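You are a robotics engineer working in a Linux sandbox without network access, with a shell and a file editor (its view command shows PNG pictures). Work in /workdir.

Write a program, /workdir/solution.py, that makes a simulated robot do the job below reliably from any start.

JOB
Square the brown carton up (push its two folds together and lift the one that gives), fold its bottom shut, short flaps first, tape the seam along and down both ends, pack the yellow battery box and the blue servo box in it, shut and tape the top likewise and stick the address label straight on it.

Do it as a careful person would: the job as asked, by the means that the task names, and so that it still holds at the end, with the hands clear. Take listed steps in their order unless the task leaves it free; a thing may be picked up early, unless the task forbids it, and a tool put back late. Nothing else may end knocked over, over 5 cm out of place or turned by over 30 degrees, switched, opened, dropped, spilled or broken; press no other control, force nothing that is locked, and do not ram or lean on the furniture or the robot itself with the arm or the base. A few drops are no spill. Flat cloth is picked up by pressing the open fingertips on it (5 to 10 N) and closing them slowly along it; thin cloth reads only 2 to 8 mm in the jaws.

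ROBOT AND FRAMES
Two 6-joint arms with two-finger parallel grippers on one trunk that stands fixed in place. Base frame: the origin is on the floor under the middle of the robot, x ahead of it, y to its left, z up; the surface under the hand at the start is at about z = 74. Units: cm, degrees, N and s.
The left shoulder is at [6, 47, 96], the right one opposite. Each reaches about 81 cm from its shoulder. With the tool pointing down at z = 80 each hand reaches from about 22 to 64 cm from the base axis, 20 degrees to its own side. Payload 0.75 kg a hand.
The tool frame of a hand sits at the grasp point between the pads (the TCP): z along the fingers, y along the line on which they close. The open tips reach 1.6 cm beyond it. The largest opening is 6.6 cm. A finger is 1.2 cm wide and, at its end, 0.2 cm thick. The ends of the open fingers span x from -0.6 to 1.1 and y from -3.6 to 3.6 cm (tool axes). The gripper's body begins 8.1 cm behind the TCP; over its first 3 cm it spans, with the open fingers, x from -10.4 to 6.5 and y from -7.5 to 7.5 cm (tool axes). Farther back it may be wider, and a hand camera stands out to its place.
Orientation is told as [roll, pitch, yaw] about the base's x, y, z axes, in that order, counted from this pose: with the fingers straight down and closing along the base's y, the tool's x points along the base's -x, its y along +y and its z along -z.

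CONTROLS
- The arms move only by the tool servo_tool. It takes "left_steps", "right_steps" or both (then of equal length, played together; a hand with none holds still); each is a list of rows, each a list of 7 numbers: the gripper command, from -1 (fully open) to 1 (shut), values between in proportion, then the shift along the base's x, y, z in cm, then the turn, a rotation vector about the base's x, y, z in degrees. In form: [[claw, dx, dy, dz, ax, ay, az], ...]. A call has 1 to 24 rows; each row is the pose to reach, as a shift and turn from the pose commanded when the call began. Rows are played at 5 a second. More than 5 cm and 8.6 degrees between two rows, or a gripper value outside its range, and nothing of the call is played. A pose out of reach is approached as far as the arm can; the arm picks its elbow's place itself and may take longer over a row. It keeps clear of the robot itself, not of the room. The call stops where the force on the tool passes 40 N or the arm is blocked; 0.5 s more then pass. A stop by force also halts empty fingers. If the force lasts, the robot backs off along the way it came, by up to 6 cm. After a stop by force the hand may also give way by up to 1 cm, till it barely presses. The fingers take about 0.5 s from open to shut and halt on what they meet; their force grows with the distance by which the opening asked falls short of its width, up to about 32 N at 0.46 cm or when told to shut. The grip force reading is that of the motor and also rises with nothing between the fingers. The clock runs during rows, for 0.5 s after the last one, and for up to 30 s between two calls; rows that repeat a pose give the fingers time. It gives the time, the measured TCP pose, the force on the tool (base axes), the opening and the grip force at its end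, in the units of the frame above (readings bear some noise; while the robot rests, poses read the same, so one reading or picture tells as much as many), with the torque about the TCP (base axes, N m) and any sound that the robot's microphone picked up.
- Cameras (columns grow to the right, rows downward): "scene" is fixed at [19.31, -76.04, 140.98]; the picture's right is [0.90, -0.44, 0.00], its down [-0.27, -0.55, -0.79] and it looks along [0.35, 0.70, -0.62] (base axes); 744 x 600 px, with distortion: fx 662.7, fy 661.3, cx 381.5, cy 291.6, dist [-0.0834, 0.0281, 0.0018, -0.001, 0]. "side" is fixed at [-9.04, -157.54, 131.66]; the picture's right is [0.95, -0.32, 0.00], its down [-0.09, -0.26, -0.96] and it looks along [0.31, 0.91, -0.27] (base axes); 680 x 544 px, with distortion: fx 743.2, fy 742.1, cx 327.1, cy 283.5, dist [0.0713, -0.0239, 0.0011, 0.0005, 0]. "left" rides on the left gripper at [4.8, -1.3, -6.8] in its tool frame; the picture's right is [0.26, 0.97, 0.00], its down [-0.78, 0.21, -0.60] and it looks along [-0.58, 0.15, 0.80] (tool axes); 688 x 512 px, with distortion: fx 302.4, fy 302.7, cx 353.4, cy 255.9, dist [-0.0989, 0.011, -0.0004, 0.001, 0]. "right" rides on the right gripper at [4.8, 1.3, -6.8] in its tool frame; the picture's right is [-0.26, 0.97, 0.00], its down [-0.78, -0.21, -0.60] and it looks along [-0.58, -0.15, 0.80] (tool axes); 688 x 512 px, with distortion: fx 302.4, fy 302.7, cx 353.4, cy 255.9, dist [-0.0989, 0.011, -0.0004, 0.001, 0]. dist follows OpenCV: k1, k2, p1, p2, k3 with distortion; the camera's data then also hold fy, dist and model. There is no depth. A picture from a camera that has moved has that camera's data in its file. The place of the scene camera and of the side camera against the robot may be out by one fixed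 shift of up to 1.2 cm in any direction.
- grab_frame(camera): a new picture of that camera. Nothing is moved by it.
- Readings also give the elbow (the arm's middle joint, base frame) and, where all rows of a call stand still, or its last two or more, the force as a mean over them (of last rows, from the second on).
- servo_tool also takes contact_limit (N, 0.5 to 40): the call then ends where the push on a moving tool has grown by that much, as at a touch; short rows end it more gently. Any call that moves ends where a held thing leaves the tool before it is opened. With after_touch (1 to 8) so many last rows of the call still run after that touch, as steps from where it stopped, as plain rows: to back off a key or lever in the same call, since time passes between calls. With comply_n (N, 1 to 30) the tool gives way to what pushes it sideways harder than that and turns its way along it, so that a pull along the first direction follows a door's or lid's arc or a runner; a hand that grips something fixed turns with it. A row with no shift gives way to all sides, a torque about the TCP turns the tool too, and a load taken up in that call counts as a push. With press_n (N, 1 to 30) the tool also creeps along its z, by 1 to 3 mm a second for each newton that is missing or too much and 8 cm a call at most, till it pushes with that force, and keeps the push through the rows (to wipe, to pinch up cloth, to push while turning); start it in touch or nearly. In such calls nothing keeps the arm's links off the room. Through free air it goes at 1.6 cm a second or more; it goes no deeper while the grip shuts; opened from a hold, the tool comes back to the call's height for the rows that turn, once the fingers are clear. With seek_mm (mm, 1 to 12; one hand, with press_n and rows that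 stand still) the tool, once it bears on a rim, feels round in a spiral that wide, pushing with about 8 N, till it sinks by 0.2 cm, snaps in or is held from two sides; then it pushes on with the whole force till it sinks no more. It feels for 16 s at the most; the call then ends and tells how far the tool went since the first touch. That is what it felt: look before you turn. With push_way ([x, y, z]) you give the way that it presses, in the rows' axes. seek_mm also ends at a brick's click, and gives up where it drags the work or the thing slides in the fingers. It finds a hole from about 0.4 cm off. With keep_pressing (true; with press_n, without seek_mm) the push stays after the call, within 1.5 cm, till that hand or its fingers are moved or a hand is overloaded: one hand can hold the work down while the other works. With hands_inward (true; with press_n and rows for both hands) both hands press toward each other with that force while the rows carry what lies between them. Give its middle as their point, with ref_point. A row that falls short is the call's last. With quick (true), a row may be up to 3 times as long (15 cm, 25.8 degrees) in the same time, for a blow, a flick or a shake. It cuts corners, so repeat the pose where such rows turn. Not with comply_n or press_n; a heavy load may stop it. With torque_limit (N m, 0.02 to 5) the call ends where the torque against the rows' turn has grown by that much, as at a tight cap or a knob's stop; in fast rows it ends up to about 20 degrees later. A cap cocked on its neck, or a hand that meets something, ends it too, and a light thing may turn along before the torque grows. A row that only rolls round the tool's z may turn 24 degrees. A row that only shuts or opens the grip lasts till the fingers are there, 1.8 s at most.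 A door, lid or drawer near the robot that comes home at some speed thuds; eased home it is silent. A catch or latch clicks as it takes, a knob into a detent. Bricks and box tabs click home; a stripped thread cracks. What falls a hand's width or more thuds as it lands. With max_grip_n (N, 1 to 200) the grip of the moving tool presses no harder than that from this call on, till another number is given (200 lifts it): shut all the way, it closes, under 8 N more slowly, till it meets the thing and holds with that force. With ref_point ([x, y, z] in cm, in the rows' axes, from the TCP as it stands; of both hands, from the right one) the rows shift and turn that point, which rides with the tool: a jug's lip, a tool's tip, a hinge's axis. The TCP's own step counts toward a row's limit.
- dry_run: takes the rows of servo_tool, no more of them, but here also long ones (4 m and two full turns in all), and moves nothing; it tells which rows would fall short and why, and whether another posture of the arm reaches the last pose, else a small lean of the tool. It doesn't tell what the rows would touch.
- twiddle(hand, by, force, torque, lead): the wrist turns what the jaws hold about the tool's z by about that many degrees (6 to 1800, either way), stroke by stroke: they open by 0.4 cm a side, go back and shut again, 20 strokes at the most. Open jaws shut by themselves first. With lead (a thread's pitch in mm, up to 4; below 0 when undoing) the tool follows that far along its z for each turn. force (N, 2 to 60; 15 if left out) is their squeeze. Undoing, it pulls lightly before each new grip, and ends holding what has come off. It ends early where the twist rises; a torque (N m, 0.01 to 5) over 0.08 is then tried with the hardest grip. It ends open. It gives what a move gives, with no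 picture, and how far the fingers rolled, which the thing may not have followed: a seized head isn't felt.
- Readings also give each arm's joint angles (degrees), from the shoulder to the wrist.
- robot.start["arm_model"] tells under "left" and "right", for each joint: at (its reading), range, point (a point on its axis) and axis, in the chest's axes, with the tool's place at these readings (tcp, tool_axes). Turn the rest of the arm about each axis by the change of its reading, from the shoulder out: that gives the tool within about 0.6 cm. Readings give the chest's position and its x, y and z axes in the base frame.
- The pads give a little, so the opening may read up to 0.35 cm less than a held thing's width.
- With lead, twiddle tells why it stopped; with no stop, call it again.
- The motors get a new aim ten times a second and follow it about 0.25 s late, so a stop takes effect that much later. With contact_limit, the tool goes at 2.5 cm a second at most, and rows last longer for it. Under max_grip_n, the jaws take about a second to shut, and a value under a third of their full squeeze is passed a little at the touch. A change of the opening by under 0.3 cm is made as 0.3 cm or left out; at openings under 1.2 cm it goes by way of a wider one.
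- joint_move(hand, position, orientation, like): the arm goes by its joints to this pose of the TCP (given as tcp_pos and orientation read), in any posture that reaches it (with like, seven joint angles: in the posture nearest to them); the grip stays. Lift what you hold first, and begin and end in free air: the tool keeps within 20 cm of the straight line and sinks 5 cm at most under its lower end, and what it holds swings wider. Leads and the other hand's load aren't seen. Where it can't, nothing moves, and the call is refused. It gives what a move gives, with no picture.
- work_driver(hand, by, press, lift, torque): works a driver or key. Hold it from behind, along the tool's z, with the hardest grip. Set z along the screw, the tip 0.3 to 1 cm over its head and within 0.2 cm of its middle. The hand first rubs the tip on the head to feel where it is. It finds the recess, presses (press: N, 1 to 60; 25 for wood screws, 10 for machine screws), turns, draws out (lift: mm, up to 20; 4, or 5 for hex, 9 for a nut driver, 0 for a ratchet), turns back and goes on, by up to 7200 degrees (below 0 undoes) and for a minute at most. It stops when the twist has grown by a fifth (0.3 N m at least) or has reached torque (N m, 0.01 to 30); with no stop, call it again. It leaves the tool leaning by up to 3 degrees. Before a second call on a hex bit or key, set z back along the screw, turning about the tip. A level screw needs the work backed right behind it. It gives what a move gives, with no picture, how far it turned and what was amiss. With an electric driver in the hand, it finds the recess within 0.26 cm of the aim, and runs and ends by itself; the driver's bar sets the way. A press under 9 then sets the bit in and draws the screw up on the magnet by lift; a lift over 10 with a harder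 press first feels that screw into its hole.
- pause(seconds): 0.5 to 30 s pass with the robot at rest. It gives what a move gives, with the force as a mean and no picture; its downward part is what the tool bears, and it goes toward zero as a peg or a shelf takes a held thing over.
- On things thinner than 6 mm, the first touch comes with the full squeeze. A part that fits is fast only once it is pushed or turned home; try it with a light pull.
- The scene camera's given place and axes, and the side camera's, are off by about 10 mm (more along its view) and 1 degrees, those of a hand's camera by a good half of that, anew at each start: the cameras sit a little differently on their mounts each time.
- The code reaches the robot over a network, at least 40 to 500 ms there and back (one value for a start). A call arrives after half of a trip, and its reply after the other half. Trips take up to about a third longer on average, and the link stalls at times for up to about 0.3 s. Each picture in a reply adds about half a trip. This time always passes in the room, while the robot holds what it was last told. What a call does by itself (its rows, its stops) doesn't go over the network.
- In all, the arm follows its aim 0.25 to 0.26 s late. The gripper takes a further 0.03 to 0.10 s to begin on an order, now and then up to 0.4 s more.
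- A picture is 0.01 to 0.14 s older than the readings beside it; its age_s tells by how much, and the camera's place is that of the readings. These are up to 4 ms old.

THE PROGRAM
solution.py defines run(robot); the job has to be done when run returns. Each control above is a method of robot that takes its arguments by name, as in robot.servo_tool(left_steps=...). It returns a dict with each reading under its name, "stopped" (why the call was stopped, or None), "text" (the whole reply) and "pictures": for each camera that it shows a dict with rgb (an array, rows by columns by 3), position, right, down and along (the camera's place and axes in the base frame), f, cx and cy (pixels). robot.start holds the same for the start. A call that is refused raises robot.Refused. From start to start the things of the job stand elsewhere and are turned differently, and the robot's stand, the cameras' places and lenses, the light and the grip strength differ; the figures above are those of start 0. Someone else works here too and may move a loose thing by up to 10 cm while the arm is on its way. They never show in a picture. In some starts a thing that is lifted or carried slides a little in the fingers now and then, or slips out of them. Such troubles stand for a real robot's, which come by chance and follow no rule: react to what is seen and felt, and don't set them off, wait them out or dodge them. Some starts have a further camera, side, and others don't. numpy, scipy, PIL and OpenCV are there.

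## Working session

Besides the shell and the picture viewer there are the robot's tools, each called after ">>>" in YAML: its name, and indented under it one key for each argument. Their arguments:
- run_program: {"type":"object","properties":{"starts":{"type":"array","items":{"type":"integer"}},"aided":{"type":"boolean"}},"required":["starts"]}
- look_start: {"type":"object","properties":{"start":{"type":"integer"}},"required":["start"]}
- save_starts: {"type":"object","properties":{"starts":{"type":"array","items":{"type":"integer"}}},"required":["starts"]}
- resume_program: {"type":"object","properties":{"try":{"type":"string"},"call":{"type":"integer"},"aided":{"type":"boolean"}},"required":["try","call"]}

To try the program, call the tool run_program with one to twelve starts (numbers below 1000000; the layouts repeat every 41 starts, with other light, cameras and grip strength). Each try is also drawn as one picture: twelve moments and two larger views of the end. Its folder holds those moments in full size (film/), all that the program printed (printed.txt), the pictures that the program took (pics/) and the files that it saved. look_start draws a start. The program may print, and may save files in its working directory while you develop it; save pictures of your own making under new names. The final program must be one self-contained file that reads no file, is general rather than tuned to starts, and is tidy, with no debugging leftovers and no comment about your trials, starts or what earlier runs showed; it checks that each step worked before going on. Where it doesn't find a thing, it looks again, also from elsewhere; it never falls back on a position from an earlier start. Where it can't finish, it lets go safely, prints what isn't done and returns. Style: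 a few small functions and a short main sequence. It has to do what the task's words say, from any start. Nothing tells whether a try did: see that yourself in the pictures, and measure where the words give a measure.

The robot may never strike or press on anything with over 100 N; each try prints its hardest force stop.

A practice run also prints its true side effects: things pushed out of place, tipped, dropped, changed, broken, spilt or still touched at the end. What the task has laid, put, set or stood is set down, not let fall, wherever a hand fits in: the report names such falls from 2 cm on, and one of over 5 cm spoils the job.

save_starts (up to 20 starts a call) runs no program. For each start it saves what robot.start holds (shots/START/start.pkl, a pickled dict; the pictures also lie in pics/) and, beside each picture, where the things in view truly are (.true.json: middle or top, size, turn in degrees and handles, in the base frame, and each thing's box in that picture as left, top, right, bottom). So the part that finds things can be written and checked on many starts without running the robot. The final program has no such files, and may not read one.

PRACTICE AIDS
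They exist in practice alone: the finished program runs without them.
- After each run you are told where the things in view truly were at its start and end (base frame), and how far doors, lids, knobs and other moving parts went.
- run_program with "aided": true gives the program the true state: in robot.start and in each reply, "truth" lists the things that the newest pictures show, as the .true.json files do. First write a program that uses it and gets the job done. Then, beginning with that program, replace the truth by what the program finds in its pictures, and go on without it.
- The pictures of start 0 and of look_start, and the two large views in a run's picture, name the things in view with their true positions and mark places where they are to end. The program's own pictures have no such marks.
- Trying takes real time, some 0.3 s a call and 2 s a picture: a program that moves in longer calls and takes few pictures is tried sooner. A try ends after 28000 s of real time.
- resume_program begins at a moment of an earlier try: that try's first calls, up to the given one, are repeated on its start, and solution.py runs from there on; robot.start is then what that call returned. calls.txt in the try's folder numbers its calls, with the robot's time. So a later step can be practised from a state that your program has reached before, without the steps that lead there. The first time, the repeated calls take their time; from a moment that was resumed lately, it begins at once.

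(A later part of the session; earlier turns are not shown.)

```bash
cd /workdir && cat src/d_things.py src/e_clear.py
```

```text
# ---------------------------------------------------------------- the things

CARD, FLAP = 0.35, 7.0
LENGTH, WIDTH, HEIGHT = 20.0, 14.0, 9.1         # inside the carton
BOXES = {'yellow': (11.0, 3.5, 3.5), 'blue': (7.0, 4.8, 2.8)}


def tube(corner_angle, upper, lower=None):
    """The carton's faces about its middle, its length along x. Flaps go round from the one at -y, 0 is straight."""
    a = np.radians(corner_angle)
    side = np.column_stack([np.cos(a), np.sin(a), 0 * a])
    corner, faces = -LENGTH / 2 * X - WIDTH / 2 * side, []
    for k, way in enumerate((X + 0 * side, side, -X + 0 * side, -side)):
        length, half = (WIDTH, HEIGHT / 2 - CARD) if k % 2 else (LENGTH, HEIGHT / 2)
        out = np.cross(way, UP)
        faces.append(face(corner + CARD * out - half * UP, length * way, 2 * half * UP))
        for end, flaps in ((UP, upper), (-UP, lower)):
            if flaps is not None:
                c, s = (f(np.radians(flaps))[..., k, None] for f in (np.cos, np.sin))
                faces.append(face(corner + 0.3 * way + half * end + CARD * (c * out + s * end),
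                                  (length - 0.6) * way, FLAP * (c * end - s * out)))
        corner = corner + length * way
    return np.stack(faces, 1)


def lying_carton(x):
    """x: the middle of the long wall on the table, its heading, the corner angle and that of the flap nearest on top."""
    a = x[:, 3, None, None]
    along, up, across = np.moveaxis(tube(x[:, 3], np.zeros(4), x[:, 4:] * [0, 0, 1, 0]), -1, 0)
    return placed(np.stack([along + WIDTH / 2 * cos(a), across, up + WIDTH / 2 * sin(a) + CARD], -1), x)


def flat_carton(x):
    return lying_carton(np.column_stack([x, np.tile((2, 0), (len(x), 1))]))


def ring(middle, radius, height):
    corners = [point(middle, height) + radius * heading(a) for a in range(0, 361, 24)]
    return np.array([face(a, b - a, 0.02 * unit(np.cross(UP, b - a))) for a, b in zip(corners, corners[1:])])


HANDLE, HUB = block((12.4, 2.2, 3.2), (-9.0, -1.7), 1.3), ring((3.3, 0.9), 3.75, 5.5)
GUN = np.concatenate([HANDLE, HUB, ring((3.3, 0.9), 5.3, 5.4)])
LABEL = block((7.6, 11.4, 7.5))[:1]
FEEDER = np.concatenate([LABEL, block((11.8, 10.9, 7.4), (0, 2.95))])


def tint(view, colour):
    """How much each pixel has that colour, from 0 to 1."""
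    r, g, b = np.moveaxis(np.log(cv2.GaussianBlur(view.rgb, (0, 0), 1).astype(np.float32) + 8), -1, 0)
    lead = {'yellow': g - b - 1.6 * np.abs(r - g) - 0.3, 'blue': b - r - 0.4, 'red': r - 2 * g + b - 0.3}[colour]
    return np.clip(lead / 0.15, 0, 1) * (view.rgb.max(2) > 45)


def spots(views, colour, outlines, turns):
    """The two likeliest poses at which these level outlines are filled with that colour."""
    points = grid(Plan.low, Plan.high, TABLE + outlines[0][0, 2], 3)
    plan, scores = mosaic(views, [tint(v, colour) for v in views], points).astype(np.float32), []
    for angle in turns:
        inside = np.zeros((121, 121), np.float32)
        for outline in outlines:
            cv2.fillConvexPoly(inside, np.round(60 + 3 * outline @ turn(UP, angle).T)[:, :2].astype(np.int32), 1)
        around = cv2.dilate(inside, np.ones((9, 9))) - inside
        scores.append(cv2.filter2D(plan, -1, inside / inside.sum() - 0.5 * around / around.sum(),
                                   borderType=cv2.BORDER_CONSTANT))
    scores, out = np.array(scores), []
    while len(out) < 2 and scores.max() > 0.25:
        k, i, j = np.unravel_index(scores.argmax(), scores.shape)
        out.append((*points[i, j, :2], turns[k]))
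        scores[:, np.linalg.norm(points - points[i, j], axis=-1) < 7] = 0
    return out


def best_fit(views, faces, guesses):
    """The pose at which these faces fit best, tried from each guess; None where none fits well."""
    fits = [fit(views, lambda x: placed(faces, x), guess, (0.6, 0.6, 6), 600, 0.8) for guess in guesses]
    print('   fits', *[f'{x} {s:.2f}' for x, s in fits])  #DEV
    pose, score = max(fits, key=lambda f: f[1], default=(None, 0))
    return pose if score > 0.55 else None


def find_box(views, colour, foot=0.0):
    faces = block(BOXES[colour], foot=foot)
    return best_fit(views, faces, spots(views, colour, faces[:1], range(0, 180, 10)))


def find_gun(views):
    return best_fit(views, GUN, spots(views, 'red', [HANDLE[0], HUB[:, 0]], range(-60, 61, 5)))


def find_label(views):
    rough = fit([Plan(views, 7.5)], lambda x: placed(FEEDER[:2], x), (56, 12, -90), (5, 8, 14), 12000)[0]
    return best_fit(views, FEEDER, [rough])


def find_flat_carton(views):
    rough = fit([Plan(views, 1)], flat_carton, (40, -9, -90), (7, 8, 28), 20000)[0]
    pose, score = fit(views, flat_carton, rough, (0.4, 0.4, 1.5), 300)
    print('   carton', rough, pose, score)  #DEV
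    return pose if score > 0.6 else None


# ---------------------------------------------------------------- making room

FINDERS = {'carton': find_flat_carton, 'gun': find_gun, 'label': find_label,
           'yellow': lambda views: find_box(views, 'yellow'), 'blue': lambda views: find_box(views, 'blue')}
SWEEP = {'left': [(38, 20), (48, 12), (36, 4)], 'right': [(42, -12), (52, -25), (38, -35), (46, -50), (38, -65)]}
GUN_GRIP = (-5.2, -1.7, 0.8)        # on the gun's handle, next to the roll


def locate(bot, name, finder=None):
    """Looks for a thing where it was last seen, and else all over the table."""
    finder = finder or FINDERS[name]
    places = [(arm, xy) for arm in bot.arms for xy in SWEEP[arm.side] if not arm.busy]
    if bot.places.get(name) is not None:
        xy = bot.places[name][:2]
        places.sort(key=lambda place: np.linalg.norm(place[1] - xy))
        places.insert(0, (bot.L if xy[1] > 6 else bot.R, xy))
    for arm, xy in places:
        make_way(bot, arm)
        pose = finder(look(bot, arm, point(xy, TABLE + 2), 32 if name in ('gun', 'carton') else 27))
        if pose is not None:
            bot.places[name] = pose
            versus(name, pose)  #DEV
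            return Frame(pose)
    raise Trouble(f'the {name} thing is not to be seen')


def confirm(bot, arm, shape, frame):
    """A last look from where the hand is, just before it touches a thing. Gives the thing's frame."""
    pose, score = fit([photo(bot, arm)], shape, frame.pose, (0.5, 0.5, 2), 500, 1)
    print('   confirm', pose - frame.pose, round(score, 2))  #DEV
    if score < 0.5 or np.any(np.abs(pose - frame.pose) > (1.5, 1.5, 8)):
        raise Trouble('a thing is not where it was seen')
    return Frame(pose)


def make_way(bot, arm):
    """The other hand stands aside, and this one is high."""
    other = bot.L if arm is bot.R else bot.R
    if abs(other.p[1]) < 30 and not other.busy:
        stand_aside(bot, other)
    if arm.p[2] < 88:
        rise(bot, arm, height=89)


def take_stock(bot):
    views = survey(bot)
    for name, finder in FINDERS.items():
        bot.places[name] = finder(views)
    gauge(bot)  #DEV
    for name in FINDERS:
        if bot.places[name] is None:
            locate(bot, name)
    corners = flat_carton(np.array([bot.places['carton'], opening_place(bot)]))
    row = min(-43, corners[..., 1].min() - 5)
    bot.parking = {'blue': (35, row, 85), 'yellow': (48, row, 20), 'gun': (45, min(row - 15, bot.places['gun'][1]), 0)}


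def grip_gun(bot, roll, force=200):
    """The right hand takes the gun by its handle, with its camera turned by that much. Gives where the gun lay."""
    arm, gun = bot.R, locate(bot, 'gun')
    for _ in range(3):
        p, R = gun.at(*GUN_GRIP), turn(UP, gun.pose[2] + roll) @ DOWN
        bot.travel({arm: (p + 11 * UP, R, OPEN)})
        seen = best_fit([photo(bot, arm)], GUN, [gun.pose])
        if seen is not None and np.linalg.norm(seen[:2] - gun.pose[:2]) < 1:
            bot.reach({arm: [(p + 4.5 * UP, R, 4.6)]})
            bot.check(bot.move(arm, p, step=1))
            if not 1.6 < bot.grip(arm, SHUT, force) < 2.7:
                raise Trouble('the gun is not in the fingers')
            return gun
        gun = locate(bot, 'gun')
    raise Trouble('the gun is not where it was seen')


def let_go(bot, arm, opening, height=89):
    bot.grip(arm, opening)
    bot.check(bot.move(arm, arm.aim - 5 * arm.aim_R[:, 2], step=1.5, free=True))
    rise(bot, arm, height=height)


def slide_gun(bot, goal):
    """Slides the gun over the table to a place. Gives where it lay."""
    was = grip_gun(bot, 0)
    bot.check(bot.move(bot.R, Frame(goal).at(*GUN_GRIP) + 0.3 * UP, turn(UP, goal[2]) @ DOWN, step=1.5))
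    let_go(bot, bot.R, 4.6)
    bot.places['gun'] = np.array(goal, float)
    if np.any(np.abs(locate(bot, 'gun').pose - goal) > (2.5, 2.5, 12)):
        raise Trouble('the gun has not followed')
    return was.pose


def park_gun(bot):
    bot.places.setdefault('home', bot.places['gun'])
    was = slide_gun(bot, bot.parking['gun'])
    if np.linalg.norm(was[:2] - bot.places['home'][:2]) < 12:
        bot.places['home'] = was


def clearance(bot, points, but):
    """How far the points keep from the table and from the things on it, but one."""
    shapes = [('label', LABEL), ('label', FEEDER[1:]), ('gun', HANDLE), ('gun', block((17.5, 12.5, 5.5), (6.6, 0))),
              ('carton', block((LENGTH + 1, WIDTH + 1, ON_FLAPS if bot.rim else 0)))]
    gaps = [points[:, 2] - TABLE + 0.5]
    for name, faces in shapes + [(colour, block(size)) for colour, size in BOXES.items()]:
        if name != but and faces[..., 2].max() > 0:
            local = Frame(bot.places[name]).local(points)
            gaps.append(np.maximum(faces.min((0, 1)) - local, local - faces.max((0, 1))).max(1))
    return np.min(gaps)


def box_hold(box, colour, foot, pitch, shift=0.0, roll=0.0):
    """The hand's pose on a box that it takes across, tipped along the box by pitch and across it by roll."""
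    R = turn(box.u, roll) @ turn(box.v, pitch) @ turn(UP, box.pose[2]) @ DOWN
    return box.at(shift, 0, foot + BOXES[colour][2] - 1.6), R


def plan_grasp(bot, colour, foot):
    """The hand and its hold that take a box most upright and clear of other things; best the right hand."""
    options = []
    for arm, half, pitch, roll, shift in itertools.product(bot.arms, (0, 180), range(-45, 46, 15), range(-20, 21, 10),
                                                           (0, -1, 1)):
        box, hold = Frame(bot.places[colour] + (0, 0, half)), (pitch, shift * (BOXES[colour][0] / 4 - 0.7))
        p, R = box_hold(box, colour, foot, *hold, roll)
        if min(arm.slack(p - back * R[:, 2], R) for back in (0, 8)) > 4 and arm.joints(p, R)[4] > 12:
            hand = np.concatenate([hand_points(p - back * R[:, 2], R, BOXES[colour][1] + 1.6) for back in (0, 2)])
            cost = abs(pitch) / 12 + abs(roll) / 4 + abs(shift) + 5 * (arm is bot.L) + abs(arm.joints(p, R)[5]) / 200
            options.append((cost + 15 * max(0, 1 - clearance(bot, hand, colour)), arm, box, hold, roll))
    if not options:
        raise Trouble(f'the {colour} box is out of reach')
    print('   grasp', [(round(o[0], 1), o[1].side, o[3], o[4]) for o in sorted(options, key=lambda o: o[0])[:2]])  #DEV
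    return min(options, key=lambda o: o[0])[1:]


def pick_box(bot, colour, foot, plan=plan_grasp):
    """Finds a box and lifts it a little. Gives the hand and its hold."""
    size = BOXES[colour]
    for _ in range(4):
        locate(bot, colour, lambda views: find_box(views, colour, foot))
        arm, box, hold, roll = plan(bot, colour, foot)
        p, R = box_hold(box, colour, foot, *hold, roll)
        make_way(bot, arm)
        bot.travel({arm: (p - 8 * R[:, 2] + (4 + abs(hold[0]) / 15) * UP, R, OPEN)})
        bot.reach({arm: [(p - 7 * R[:, 2],)]})
        seen = best_fit([photo(bot, arm)], block(size, foot=foot), [box.pose])
        if seen is not None and np.all(np.abs(seen - box.pose) < (1, 1, 8)):
            p, R = box_hold(Frame(seen), colour, foot, *hold, roll)
            bot.reach({arm: [(p - 3.5 * R[:, 2], R, size[1] + 1.6)]})
            bot.check(bot.move(arm, p, step=0.8))
            if abs(bot.grip(arm, SHUT, 15) - size[1]) > 0.6:
                raise Trouble(f'the {colour} box is not in the fingers')
            back = -heading(bot.places['label'][2] + 90)
            bot.check(bot.go({arm: [(p + 3 * UP,), (p + 3.5 * UP + 1.5 * back,), (p + 4.5 * UP + 2 * back,)]}, step=1))
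            return arm, hold
    raise Trouble(f'the {colour} box is not where it was seen')


def put_box(bot, arm, colour, hold, places):
    """Carries the box low to the first of the places (pose, foot) that the hand reaches well, and sets it down."""
    start = arm.aim, arm.aim_R, arm.grip
    for pose, foot in places:
        p, R = box_hold(Frame(pose), colour, foot, *hold)
        path = interpolate({arm: start}, {arm: [(point(p, arm.aim[2]), R), (p + 1.2 * UP,)]}, 2, 4)[arm]
        angles = [arm.joints(*stop[:2]) for stop in path]
        if min(arm.slack(*stop[:2]) for stop in path) > 2 and np.abs(np.diff(angles, axis=0)).max() < 25:
            bot.check(bot.play({arm: path}, free=True))
            bot.check(bot.move(arm, p - 0.2 * UP, step=0.5))
            let_go(bot, arm, BOXES[colour][1] + 1.6)
            bot.places[colour] = np.array(pose, float)
            return foot
    bot.move(arm, arm.aim - 4.3 * UP, step=1)
    raise Trouble(f'there is no way to carry the {colour} box')


def handover_places(bot, colour):
    """Free places that both hands reach, wholly on the flat carton or wholly off it."""
    carton, options = Frame(bot.places['carton']), []
    for pose in itertools.product(range(30, 42, 2), range(-8, 9, 2), range(-180, 180, 30)):
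        corners = placed(block(np.add(BOXES[colour], (1, 1, 0))), np.array([pose]))[0, 0]
        on = np.all(np.abs(carton.local(corners)[:, :2] - (7, 0)) < (17, 11.5), axis=1)
        if corners[:, 0].min() > 27 and clearance(bot, np.vstack([corners, corners.mean(0)]) - UP, colour) > 2:
            far = np.hypot(pose[0] - 6, abs(pose[1]) + 47)
            options.append((far + 12 * (on.any() and not on.all()) + abs(wrap(pose[2] - 40, 180)) / 30, pose, on.mean()))
    return [(pose, 1.1 * share) for _, pose, share in sorted(options)]


def park_box(bot, colour):
    """Takes a box out of the way to where the right hand can fetch it, by way of the left hand if need be."""
    foot = 0.0
    for _ in range(3):
        arm, hold = pick_box(bot, colour, foot)
        if arm is bot.R:
            x, y, way = bot.parking[colour]
            put_box(bot, arm, colour, hold, [((x, y, way + a + half), 0.0) for a in (0, 20, -20, 45, 90) for half in (0, 180)])
            return
        foot = put_box(bot, arm, colour, hold, handover_places(bot, colour))
    raise Trouble(f'the right hand does not get at the {colour} box')


def park_boxes(bot):
    for colour in sorted(BOXES, key=lambda c: bot.places[c][0] + bot.places[c][1]):
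        if bot.places[colour][1] > bot.parking[colour][1] + 3:
            park_box(bot, colour)
```

```bash
cd /workdir && cat src/f_square.py src/g_flaps.py
```

```text
# ---------------------------------------------------------------- squaring the carton up

MOUTH = HEIGHT / 2 + FLAP       # from the carton's middle to the ends of its long flaps


def feeder_corners(bot, pose):
    """Where the corners of the label and its feeder are, seen from a pose."""
    return Frame(pose).local(placed(FEEDER[:2], bot.places['label'][None]).reshape(-1, 3))[:, :2]


def feeder_gap(bot, poses):
    """How far the label and its feeder keep from the far side and the left end of the flat carton at each pose."""
    return np.array([(feeder_corners(bot, pose) * [-1, 1] - (LENGTH / 2, MOUTH)).max(1).min() for pose in poses])


def opening_place(bot):
    """Where both hands work well on the flat carton."""
    for shift in np.arange(0, 1.01, 0.05):
        pose = np.array([38, -8, -60]) + shift * np.array([-2.5, -10, 3])
        if feeder_gap(bot, [pose])[0] > 3:
            break
    return pose


def see_lying(bot, corners):
    """Looks at the lying carton, whose corner angle is near one of these. Gives its frame and its angles."""
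    guess = Frame(bot.places['carton'])
    make_way(bot, bot.R)
    middle = guess.at(7 * cos(max(corners)), 0, 7 * sin(max(corners)))
    views = look(bot, bot.R, middle, 30 + 4 * sin(max(corners)), -UP - (0.6 + max(corners) / 130) * guess.u + 0.2 * guess.v,
                 0.6 * guess.v - UP)
    fits = [fit(views, lying_carton, (*guess.pose, a, flap), (2, 2, 4, 2 + a / 15, 2 - flap / 4), 3000)
            for a in corners for flap in ([0, -30] if a < 5 else [-30])]
    print('   fits', *[f'{x} {s:.2f}' for x, s in fits])  #DEV
    x, score = max(fits, key=lambda f: f[1])
    tr(bot, 'seen')  #DEV
    if score < 0.6:
        return locate(bot, 'carton'), 2, 0
    bot.places['carton'] = x[:3]
    return Frame(x[:3]), x[3], x[4]


def drag_carton(bot, carton, goal):
    """Two fingertips draw the flat carton over the table and turn it, keeping it off the feeder."""
    arm, t = bot.R, np.linspace(0, 1, 13)[:, None]
    paths = [carton.pose + t * (goal - carton.pose) - k * sin(180 * t) * [0.5, 1, 0] for k in range(7)]
    path = max(paths, key=lambda poses: min(feeder_gap(bot, poses[2:]).min(), 1.5))
    stops = [(Frame(pose).at(12, 0, 0.2), turn(UP, pose[2] + 90) @ DOWN) for pose in path]
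    p, R = stops[0]
    make_way(bot, arm)
    bot.travel({arm: (p + 12 * UP, R, OPEN)})
    bot.reach({arm: [(p + 2.5 * UP,)]})
    bot.check(bot.move(arm, p, step=0.7))
    peek(bot, 'pressed')  #DEV
    bot.check(bot.go({arm: stops}, step=1, sweep=3))
    peek(bot, 'dragged')  #DEV
    bot.check(bot.move(arm, arm.aim + 4 * UP, step=1, free=True))
    bot.places['carton'] = goal


def blade(way, dip):
    """Tool axes with the fingers pointing that way and dipped below the level, one finger under the other."""
    return tool(cos(dip) * way - sin(dip) * UP, -UP)


def lift_flap(bot, carton):
    """A right fingertip gets under the upper layer's near flap and bends it up."""
    arm, R = bot.R, blade(carton.v, 46)
    middle = R @ [0, -2, 0]         # from the lower fingertip to between the fingers
    middle = middle + bot.feel(arm, carton.at(12, -MOUTH - 0.9, 0.2) + middle)

    def at_edge(angle, lead):
        edge = carton.at(12, -HEIGHT / 2 - FLAP * cos(angle), 0.85 + FLAP * sin(angle))
        return edge + R @ [0, -lead, 0.6] + middle,

    bot.reach({arm: [(carton.at(12, -MOUTH - 0.6, 0.55) + middle,)]}, step=0.3)
    bot.check(bot.move(arm, *at_edge(0, 0.2), step=0.3))
    peek(bot, 'at edge')  #DEV
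    for angles in ([5, 10, 15], [20, 25, 30], [35, 40, 45], [50, 55]):  #DEV
        bot.check(bot.go({arm: [at_edge(a, 1.1) for a in angles]}, step=0.5))
        peek(bot, f'flap {angles[-1]}')  #DEV
    bot.check(bot.go({arm: [at_edge(a, 0) for a in (45, 30, 15)] + [(carton.at(12, -14, 2.5) + middle,)]}, step=1))
    peek(bot, 'flap off')  #DEV


def lift_fold(bot, carton, R):
    """A left fingertip gets under the left fold, swings it up and lets it down again."""
    arm = bot.L

    def under(angle, radius):
        return carton.at(LENGTH / 2 - radius * cos(angle), -3, radius * sin(angle)) + middle,

    middle = R @ [0, -OPEN / 2 - 0.3, 0]
    bot.check(bot.go({arm: [(arm.aim + 5 * UP,), (under(0, 21.8)[0] + 4 * UP, R, OPEN)]}, free=True))
    middle = middle + bot.feel(arm, *under(0, 21.8))
    bot.reach({arm: [under(0.7, 21.4)]}, step=0.3)
    peek(bot, 'ready')  #DEV
    bot.check(bot.go({arm: [under(0.8, 19.6), under(3, 18.9)]}, step=0.4))
    peek(bot, 'under')  #DEV
    bot.check(bot.go({arm: [under(a, 18.9) for a in range(5, 36, 5)]}, step=0.8))
    peek(bot, 'lifted')  #DEV
    bot.check(bot.go({arm: [under(a, 19) for a in range(30, 0, -5)] + [under(3, 23)]}, step=1.2))
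    peek(bot, 'lowered')  #DEV


def prise_open(bot, carton):
    """Lifts the left fold while the lower layer is pinned down, so that the walls keep a little apart."""
    L, R = bot.arms
    hold, left = carton.at(2, -2, 1.3), blade(heading(carton.pose[2] - 30), 47)
    bot.travel({L: (hold + 12 * UP, left, SHUT), R: (carton.at(12, -12, 12), blade(carton.v, 46), 4)})
    bot.reach({L: [(hold + 1.5 * UP,)]})
    bot.check(bot.move(L, hold - 0.5 * UP, step=0.6))
    bot.bear(L, 15)
    carton = confirm(bot, R, flat_carton, carton)
    lift_flap(bot, carton)
    bot.reach({R: [(carton.at(15, -13.5, 1.4), None, SHUT)]}, step=0.6)
    bot.check(bot.go({R: [(carton.at(15, -9, 1.2),), (carton.at(15, -9, 0.6),)]}, step=0.6))
    bot.bear(R, 16)
    peek(bot, 'pinned')  #DEV
    if R.p[2] > TABLE + 0.95:
        raise Trouble('the upper flap has not come up')
    lift_fold(bot, carton, left)
    bot.check(bot.go({R: [(carton.at(15, -9, 1.3),), (carton.at(15, -14.5, 3),)]}, step=0.8, free=True))
    peek(bot, 'out')  #DEV
    rise(bot, L, R)


def right_fold(carton, angle, u, up):
    """A point near the outer edge of the right fold when the carton's corners have this angle."""
    return carton.at(LENGTH / 2 + WIDTH * cos(angle) + u, -0.5, CARD + WIDTH * sin(angle) + up)


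def meet_folds(bot, carton, p, R):
    """The left fingertips come to the left fold, and the right hand to this pose. Gives the left hand's way out."""
    left = slant(heading(carton.pose[2] - 25), 42)
    stop = carton.at(-LENGTH / 2 - 0.3, -0.5, extent(left, SHUT, -UP) + 0.2)
    bot.travel({bot.L: (stop - 3 * carton.u + 13 * UP, left, SHUT), bot.R: (point(p, max(p[2] + 6, 86)), R, OPEN)})
    bot.reach({bot.L: [(stop - 2 * carton.u + UP,), (stop - 1.2 * carton.u,)], bot.R: [(p + 2 * UP,), (p,)]}, step=1.2)
    bot.check(bot.move(bot.L, stop, step=0.4))
    return {bot.L: [(stop - 5 * carton.u + 2 * UP,), (stop - 12 * carton.u + 15 * UP,)]}


def push_folds(bot, carton, corner):
    """Pushes the folds together and lifts the right one, which gives: on past square, as the walls spring back."""
    def behind(angle, push, press):
        lean = np.interp(angle, (15, 60, 95, 125), (12, 0, -25, -41))
        R, depth = turn(carton.v, lean) @ upright, min(0.9, angle / 10)
        edge = right_fold(carton, angle, CARD + depth * sin(18 - lean) - push, -depth * cos(18 - lean) - press)
        return edge - R @ FINGER[int(R[:, 0] @ carton.u < 0)], R

    def pushing(angles):
        return {bot.R: [behind(a, np.interp(a, (10, 40, 80, 95), (1.6, 1.1, 0.9, 0.5)), np.interp(a, (10, 30), (0, 0.6)))
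                        for a in angles if a > corner]}

    upright = bot.R.easier(carton.at(15, 0, 8), tool(-UP, carton.v))
    away = meet_folds(bot, carton, *behind(corner, -1.5, 0))
    bot.check(bot.go({bot.R: [behind(corner, 1.2, 0)]}, step=0.4))
    peek(bot, 'closed in')  #DEV
    for angles in ([15, 20, 30], [40, 50, 60], [70, 80], [90, 97]):  #DEV
        bot.check(bot.go(pushing(angles), step=0.7))
        peek(bot, f'at {angles[-1]}')  #DEV
    bot.check(bot.go(away))
    peek(bot, 'L away')  #DEV
    for angles in ([105, 115], [125], [130], [135]):  #DEV
        bot.check(bot.go(pushing(angles), step=0.7))
        peek(bot, f'at {angles[-1]}')  #DEV
    bot.check(bot.go({bot.R: [behind(a, 0, np.interp(a, (80, 130), (-2.5, 0))) for a in range(130, 79, -10)]}, step=1))
    peek(bot, 'back')  #DEV
    rise(bot, *bot.arms, height=96)


def bring_carton(bot):
    goal, carton = opening_place(bot), see_lying(bot, [2])[0]
    for _ in range(4):
        if np.all(np.abs(carton.pose - goal) < (2, 2.5, 7)) and feeder_gap(bot, [carton.pose])[0] > 1.5:
            return
        drag_carton(bot, carton, goal)
        carton = see_lying(bot, [2])[0]
    raise Trouble('the flat carton does not follow')


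def start_carton(bot):
    prise_open(bot, Frame(bot.places['carton']))


def squeeze(bot):
    carton, corner, _ = see_lying(bot, [10])
    push_folds(bot, carton, corner)


def squeeze2(bot):
    see_lying(bot, [45, 70, 88])


# ---------------------------------------------------------------- the standing carton and its flaps

ON_FLAPS, UPRIGHT = HEIGHT + FLAP, HEIGHT + CARD        # how high its rim stands
RIGHT, FAR, LEFT, NEAR = range(4)                       # its flaps
SHORT_WAY, LONG_WAY = -56, -20      # headings at which the hands reach the short flaps well, and the long ones


def standing_carton(x, rim):
    """x: the carton's middle, its heading, the corner angle and the angles of the four upper flaps."""
    return placed(tube(x[:, 3], x[:, 4:], np.zeros(4) if rim == ON_FLAPS else None) + (rim - HEIGHT / 2) * UP, x)


class Carton(Frame):
    """The standing carton as it was seen."""

    def __init__(self, x, rim):
        super().__init__(x[:3])
        self.corner, self.flaps, self.rim = x[3], x[4:], rim

    def outward(self, flap):
        return heading(self.pose[2] - 90 + 180 * (flap // 2) + self.corner * (flap % 2))

    def on_flap(self, flap, angle, radius, along=0.0, gap=0.0):
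        """A point on a flap's outer face, or off it by a gap, when the flap is folded in by that angle."""
        out, (size, height) = self.outward(flap), ((WIDTH, self.rim), (LENGTH, self.rim - CARD))[flap % 2]
        hinge = self.at(0, 0, height) + size / 2 * np.cross(self.outward((flap + 1) % 4), UP)
        return (hinge + along * np.cross(UP, out) + radius * (cos(angle) * UP - sin(angle) * out)
                + (CARD + gap) * (cos(angle) * out + sin(angle) * UP))

    def touching(self, flap, angle, radius, R, opening, along=0.0, gap=0.0):
        """The pose in which a hand's fingertips are at that point."""
        inward = -cos(angle) * self.outward(flap) - sin(angle) * UP
        return self.on_flap(flap, angle, radius, along, gap + extent(R, opening, inward)), R, opening


def see_standing(bot, rim, flaps, doubt=(6, 6, 6, 6)):
    """Looks at the standing carton, whose flaps are expected near these angles."""
    guess = np.r_[bot.places['carton'], 90, flaps]
    make_way(bot, bot.R)
    views, frame = [], Frame(guess[:3])
    for reach, sights in ((1.5, [(-0.5, 0.5), (0.5, 0.6)]), (5, [(0, 1)])):
        views += look(bot, bot.R, frame.at(0, 0, rim), 29, *[a * frame.u + b * frame.v - UP for a, b in sights])
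        x, score = fit(views, lambda x: standing_carton(x, rim), guess, (reach, reach, 3 * reach, 3, *doubt),
                       int(2000 * reach))
        print('   standing', x, round(score, 2))  #DEV
        tr(bot, 'seen')  #DEV
        if score > 0.6:
            bot.places['carton'] = x[:3]
            return Carton(x, rim)
    raise Trouble('the carton is not to be seen')


def work_place(bot, way):
    """Where both hands work well on the standing carton, clear of the feeder."""
    place = Frame((37, -12, LONG_WAY))
    gap = (feeder_corners(bot, place.pose) - (LENGTH / 2, WIDTH / 2)).max(1).min()
    return np.r_[place.at(0, min(0, gap - 5.5), 0)[:2], way]


def stand_up(bot, lying, corner, flap):
    """Takes the lying carton by its upper bottom flap and swings it onto its top flaps."""
    def held(frame, v, height, dip, u=0.0):
        R = turn(frame.u, -dip) @ tool(frame.v, -UP)
        return frame.at(u, v, height) - 3 * R[:, 2], R

    def swung(tilt):
        t, ahead = min(tilt / 67, 1), -21.6 * cos(max(tilt, 67) + 42) - WIDTH / 2
        frame = Frame(lying.pose + t * (goal - lying.pose))
        return held(frame, t * ahead - (1 - t) * HEIGHT / 2,
                    21.6 * sin(tilt + 42) + np.interp(tilt, (0, 15, 50, 67), (0, 1.2, 1.2, 0.4)),
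                    np.interp(tilt, (0, 45, 65, 90), (32, 92, 105, 90)), (1 - t) * middle)

    arm, goal, middle = bot.R, work_place(bot, SHORT_WAY), WIDTH * cos(corner)
    p, R = swung(0)
    edge = lying.at(middle, -HEIGHT / 2 - 5 * cos(flap), 14.4 - 5 * sin(flap))
    bot.travel({arm: (edge - 6 * R[:, 2] + 3 * UP, R, OPEN)})
    bot.reach({arm: [(edge - 4 * R[:, 2],)]})
    bot.check(bot.move(arm, p, step=1))
    pinch(bot, arm)
    peek(bot, f'pinched {arm.width} {arm.q}')  #DEV
    for tilts in ((5, 10, 15), (22, 30), (40, 50), (58, 67), (73, 79), (85, 90)):  #DEV
        bot.check(bot.go({arm: [swung(a) for a in tilts]}, step=1.2, sweep=4))
        peek(bot, f'tilt {tilts[-1]} {arm.q}')  #DEV
    bot.places['carton'] = goal
    let_go(bot, arm, 4, height=101)


def astride(carton, flap, lean, tip=0.0):
    """Tool axes for fingers on both sides of a short flap, leaning outward, and by tip toward the camera."""
    out = carton.outward(flap)
    R = tool(-cos(lean) * UP - sin(lean) * out, out if flap == NEAR else -out)
    return turn(R[:, 1], -tip) @ R


def come_down(bot, goals, height=5):
    bot.travel({arm: (p + height * UP, R, grip) for arm, (p, R, grip) in goals.items()})
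    bot.reach({arm: [goal] for arm, goal in goals.items()})


def pinch(bot, arm):
    if not 0.1 < bot.grip(arm, SHUT) < 0.6:
        raise Trouble('the flap is not in the fingers')


def pushing(carton, flap, angle, gap=0.0):
    """The pose in which the outer finger's pad is on a short flap at that angle."""
    R = astride(carton, flap, 22)
    return carton.on_flap(flap, angle, 4.2 - angle / 140, gap=gap) + (2.3 if flap == FAR else -2.3) * R[:, 1], R, 4.6


def crease(bot, arm, carton, flap):
    """Squeezes a folded short flap to its wall, so that it will stay down. The fingers stay astride the wall."""
    def over(inward, depth, opening):
        return carton.on_flap(flap, 0, -depth, gap=-CARD / 2 - inward) - 1.5 * R[:, 0], R, opening

    R = astride(carton, flap, 6, 8)
    bot.check(bot.go({arm: [pushing(carton, flap, a) for a in (90, 60, 40)] + [(arm.aim + 6.5 * UP,)]}, step=1))
    bot.reach({arm: [over(0.5, -6.5, OPEN)]})
    peek(bot, 'over')  #DEV
    bot.check(bot.move(arm, *over(0.2, 3.2, OPEN), step=0.6))
    peek(bot, 'down')  #DEV
    bot.grip(arm, 0.8, 18)
    peek(bot, f'closed {arm.width}')  #DEV
    bot.check(bot.go({arm: [over(0.2, 3.2, 2.5), over(1.9, 2.4, 4.6)]}, step=0.6))
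    peek(bot, 'astride')  #DEV


def fold_short_flaps(bot, carton):
    """The right hand holds one short flap and the walls square while the left folds the other; then they swap."""
    def shape(angle):
        return Carton(np.r_[carton.pose, np.interp(angle, (15, 40), (carton.corner, 90)), carton.flaps], carton.rim)

    def holding(angle, opening=SHUT):
        return shape(angle).on_flap(FAR, 0, 3.5, gap=-CARD / 2), astride(shape(angle), FAR, 0), opening

    (L, R), angles, square = bot.arms, range(0, 131, 10), shape(90)
    come_down(bot, {L: pushing(carton, NEAR, 0, 1.5), R: holding(0, OPEN)}, 6)
    pinch(bot, R)
    bot.check(bot.go({L: [pushing(shape(a), NEAR, a) for a in angles], R: [holding(a) for a in angles]}, step=0.5))
    peek(bot, 'near')  #DEV
    crease(bot, L, square, NEAR)
    bot.check(bot.go({R: [holding(90, 4.6), pushing(square, FAR, 0, 1)]}, step=0.7))
    bot.check(bot.go({R: [pushing(square, FAR, a) for a in angles]}, step=0.5))
    peek(bot, 'far')  #DEV
    crease(bot, R, square, FAR)
    bot.check(bot.go({arm: [(arm.aim + 0.8 * square.outward(flap) + UP,), (arm.aim + 5 * UP + square.outward(flap),)]
                      for arm, flap in ((L, NEAR), (R, FAR))}, step=0.7))
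    rise(bot, L, R, height=TABLE + carton.rim + FLAP + 2)
    peek(bot, 'off')  #DEV


def on_long_flap(carton, angle, opening=SHUT):
    """The pose in which the right hand has the right flap between its fingers, at that angle."""
    R = tool(-cos(angle) * UP - sin(angle) * carton.v, carton.v)
    return carton.on_flap(RIGHT, angle, 3.9, gap=-CARD / 2), R, opening


def take_long_flap(bot, carton):
    come_down(bot, {bot.R: on_long_flap(carton, min(carton.flaps[RIGHT], 0), OPEN)}, 6)
    pinch(bot, bot.R)


def place_carton(bot, carton, way):
    """Moves the standing carton by its right flap till it is at the work place, turned that way."""
    goal = work_place(bot, way)
    for _ in range(4):
        if np.all(np.abs(carton.pose - goal) < (1.5, 1.5, 5)):
            return carton
        take_long_flap(bot, carton)
        stops = [on_long_flap(Carton(np.r_[pose, carton.corner, carton.flaps], carton.rim), -4)
                 for pose in np.linspace(carton.pose, goal, 5)]
        bot.check(bot.go({bot.R: [(p + 0.3 * UP, R) for p, R, _ in stops] + stops[-1:]}, step=1, sweep=3))
        peek(bot, 'turned')  #DEV
        let_go(bot, bot.R, 4, height=TABLE + carton.rim + FLAP + 3)
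        bot.places['carton'] = goal
        carton = see_standing(bot, carton.rim, carton.flaps)
    raise Trouble('the carton does not follow')


def holding_down(carton, u, v, gap=0.0):
    """The pose in which the left fingertips are on the shut carton at this place."""
    R = slant(heading(carton.pose[2] - 80), 28) @ FLIP
    return carton.at(u, v, carton.rim + CARD + gap + extent(R, SHUT, -UP)), R, SHUT


def folding(carton, flap, start, R, opening, press):
    """A hand's path that folds a long flap from that angle on, and ends pressing on it."""
    def at(angle, gap):
        return carton.touching(flap, angle, np.interp(angle, (20, 80), (5.3, 4.2)), R, opening,
                               4.5 if flap == LEFT else -4.5, gap)

    return [at(start, 2.5)] + [at(a, np.interp(a, (70, 90), (-0.5, -press))) for a in np.linspace(start, 90, 11)]


def fold_long_flaps(bot, carton):
    """Each hand folds a long flap while the other steadies the carton. The left one stays, and holds both down."""
    (L, R), astride_edge = bot.arms, blade(-carton.v, 45)
    left = [(p + OPEN / 2 * astride_edge[:, 1], astride_edge, OPEN)
            for p, _, _ in folding(carton, LEFT, min(carton.flaps[LEFT], 0), astride_edge, SHUT, 2)]
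    right = folding(carton, RIGHT, min(carton.flaps[RIGHT], 0), slant(carton.v, 50), OPEN, 1.4)
    again = folding(carton, LEFT, 35, holding_down(carton, 0, 0)[1], SHUT, 0)[:-1]
    take_long_flap(bot, carton)
    come_down(bot, {L: left[0]}, 3)
    bot.check(bot.go({L: left}, step=0.7))
    peek(bot, 'L folded')  #DEV
    let_go(bot, R, 4)
    peek(bot, 'R off')  #DEV
    bot.check(bot.move(R, R.aim - 6 * carton.v + 2 * UP, free=True))
    come_down(bot, {R: right[0]}, 3)
    for part in (right[:4], right[4:8], right[8:]):  #DEV
        bot.check(bot.go({R: part}, step=0.7))
        peek(bot, 'R folds')  #DEV
    bot.check(bot.go({L: left[-2:3:-1] + [(left[0][0] + 5 * UP,)]}, step=1.5, free=True))
    peek(bot, 'L off')  #DEV
    come_down(bot, {L: again[0]}, 3)
    bot.check(bot.go({L: again + [holding_down(carton, -4.5, -1.3, gap) for gap in (0.5, -3)]}, step=0.7))
    L.busy = True
    peek(bot, 'L across')  #DEV
    bot.check(bot.go({R: [(R.aim + 4 * UP - 2 * carton.v,), (R.aim + 12 * UP - 10 * carton.v,)]}, free=True))
    peek(bot, 'L holds')  #DEV


def standup(bot):
    stand_up(bot, *see_lying(bot, [85]))


def shorts(bot):
    fold_short_flaps(bot, see_standing(bot, ON_FLAPS, (0, 0, -15, 0)))


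def shorts2(bot):
    see_standing(bot, ON_FLAPS, (0, 90, -15, 90))


def turned(bot):
    bot.carton = place_carton(bot, see_standing(bot, ON_FLAPS, (0, 100, -15, 100)), LONG_WAY)


def longs(bot):
    fold_long_flaps(bot, bot.carton)
    shot(bot, 'shut', ('side', 'left'))
    bot.carton = see_standing(bot, ON_FLAPS, (90, 100, 86, 100), (2, 2, 2, 2))
```

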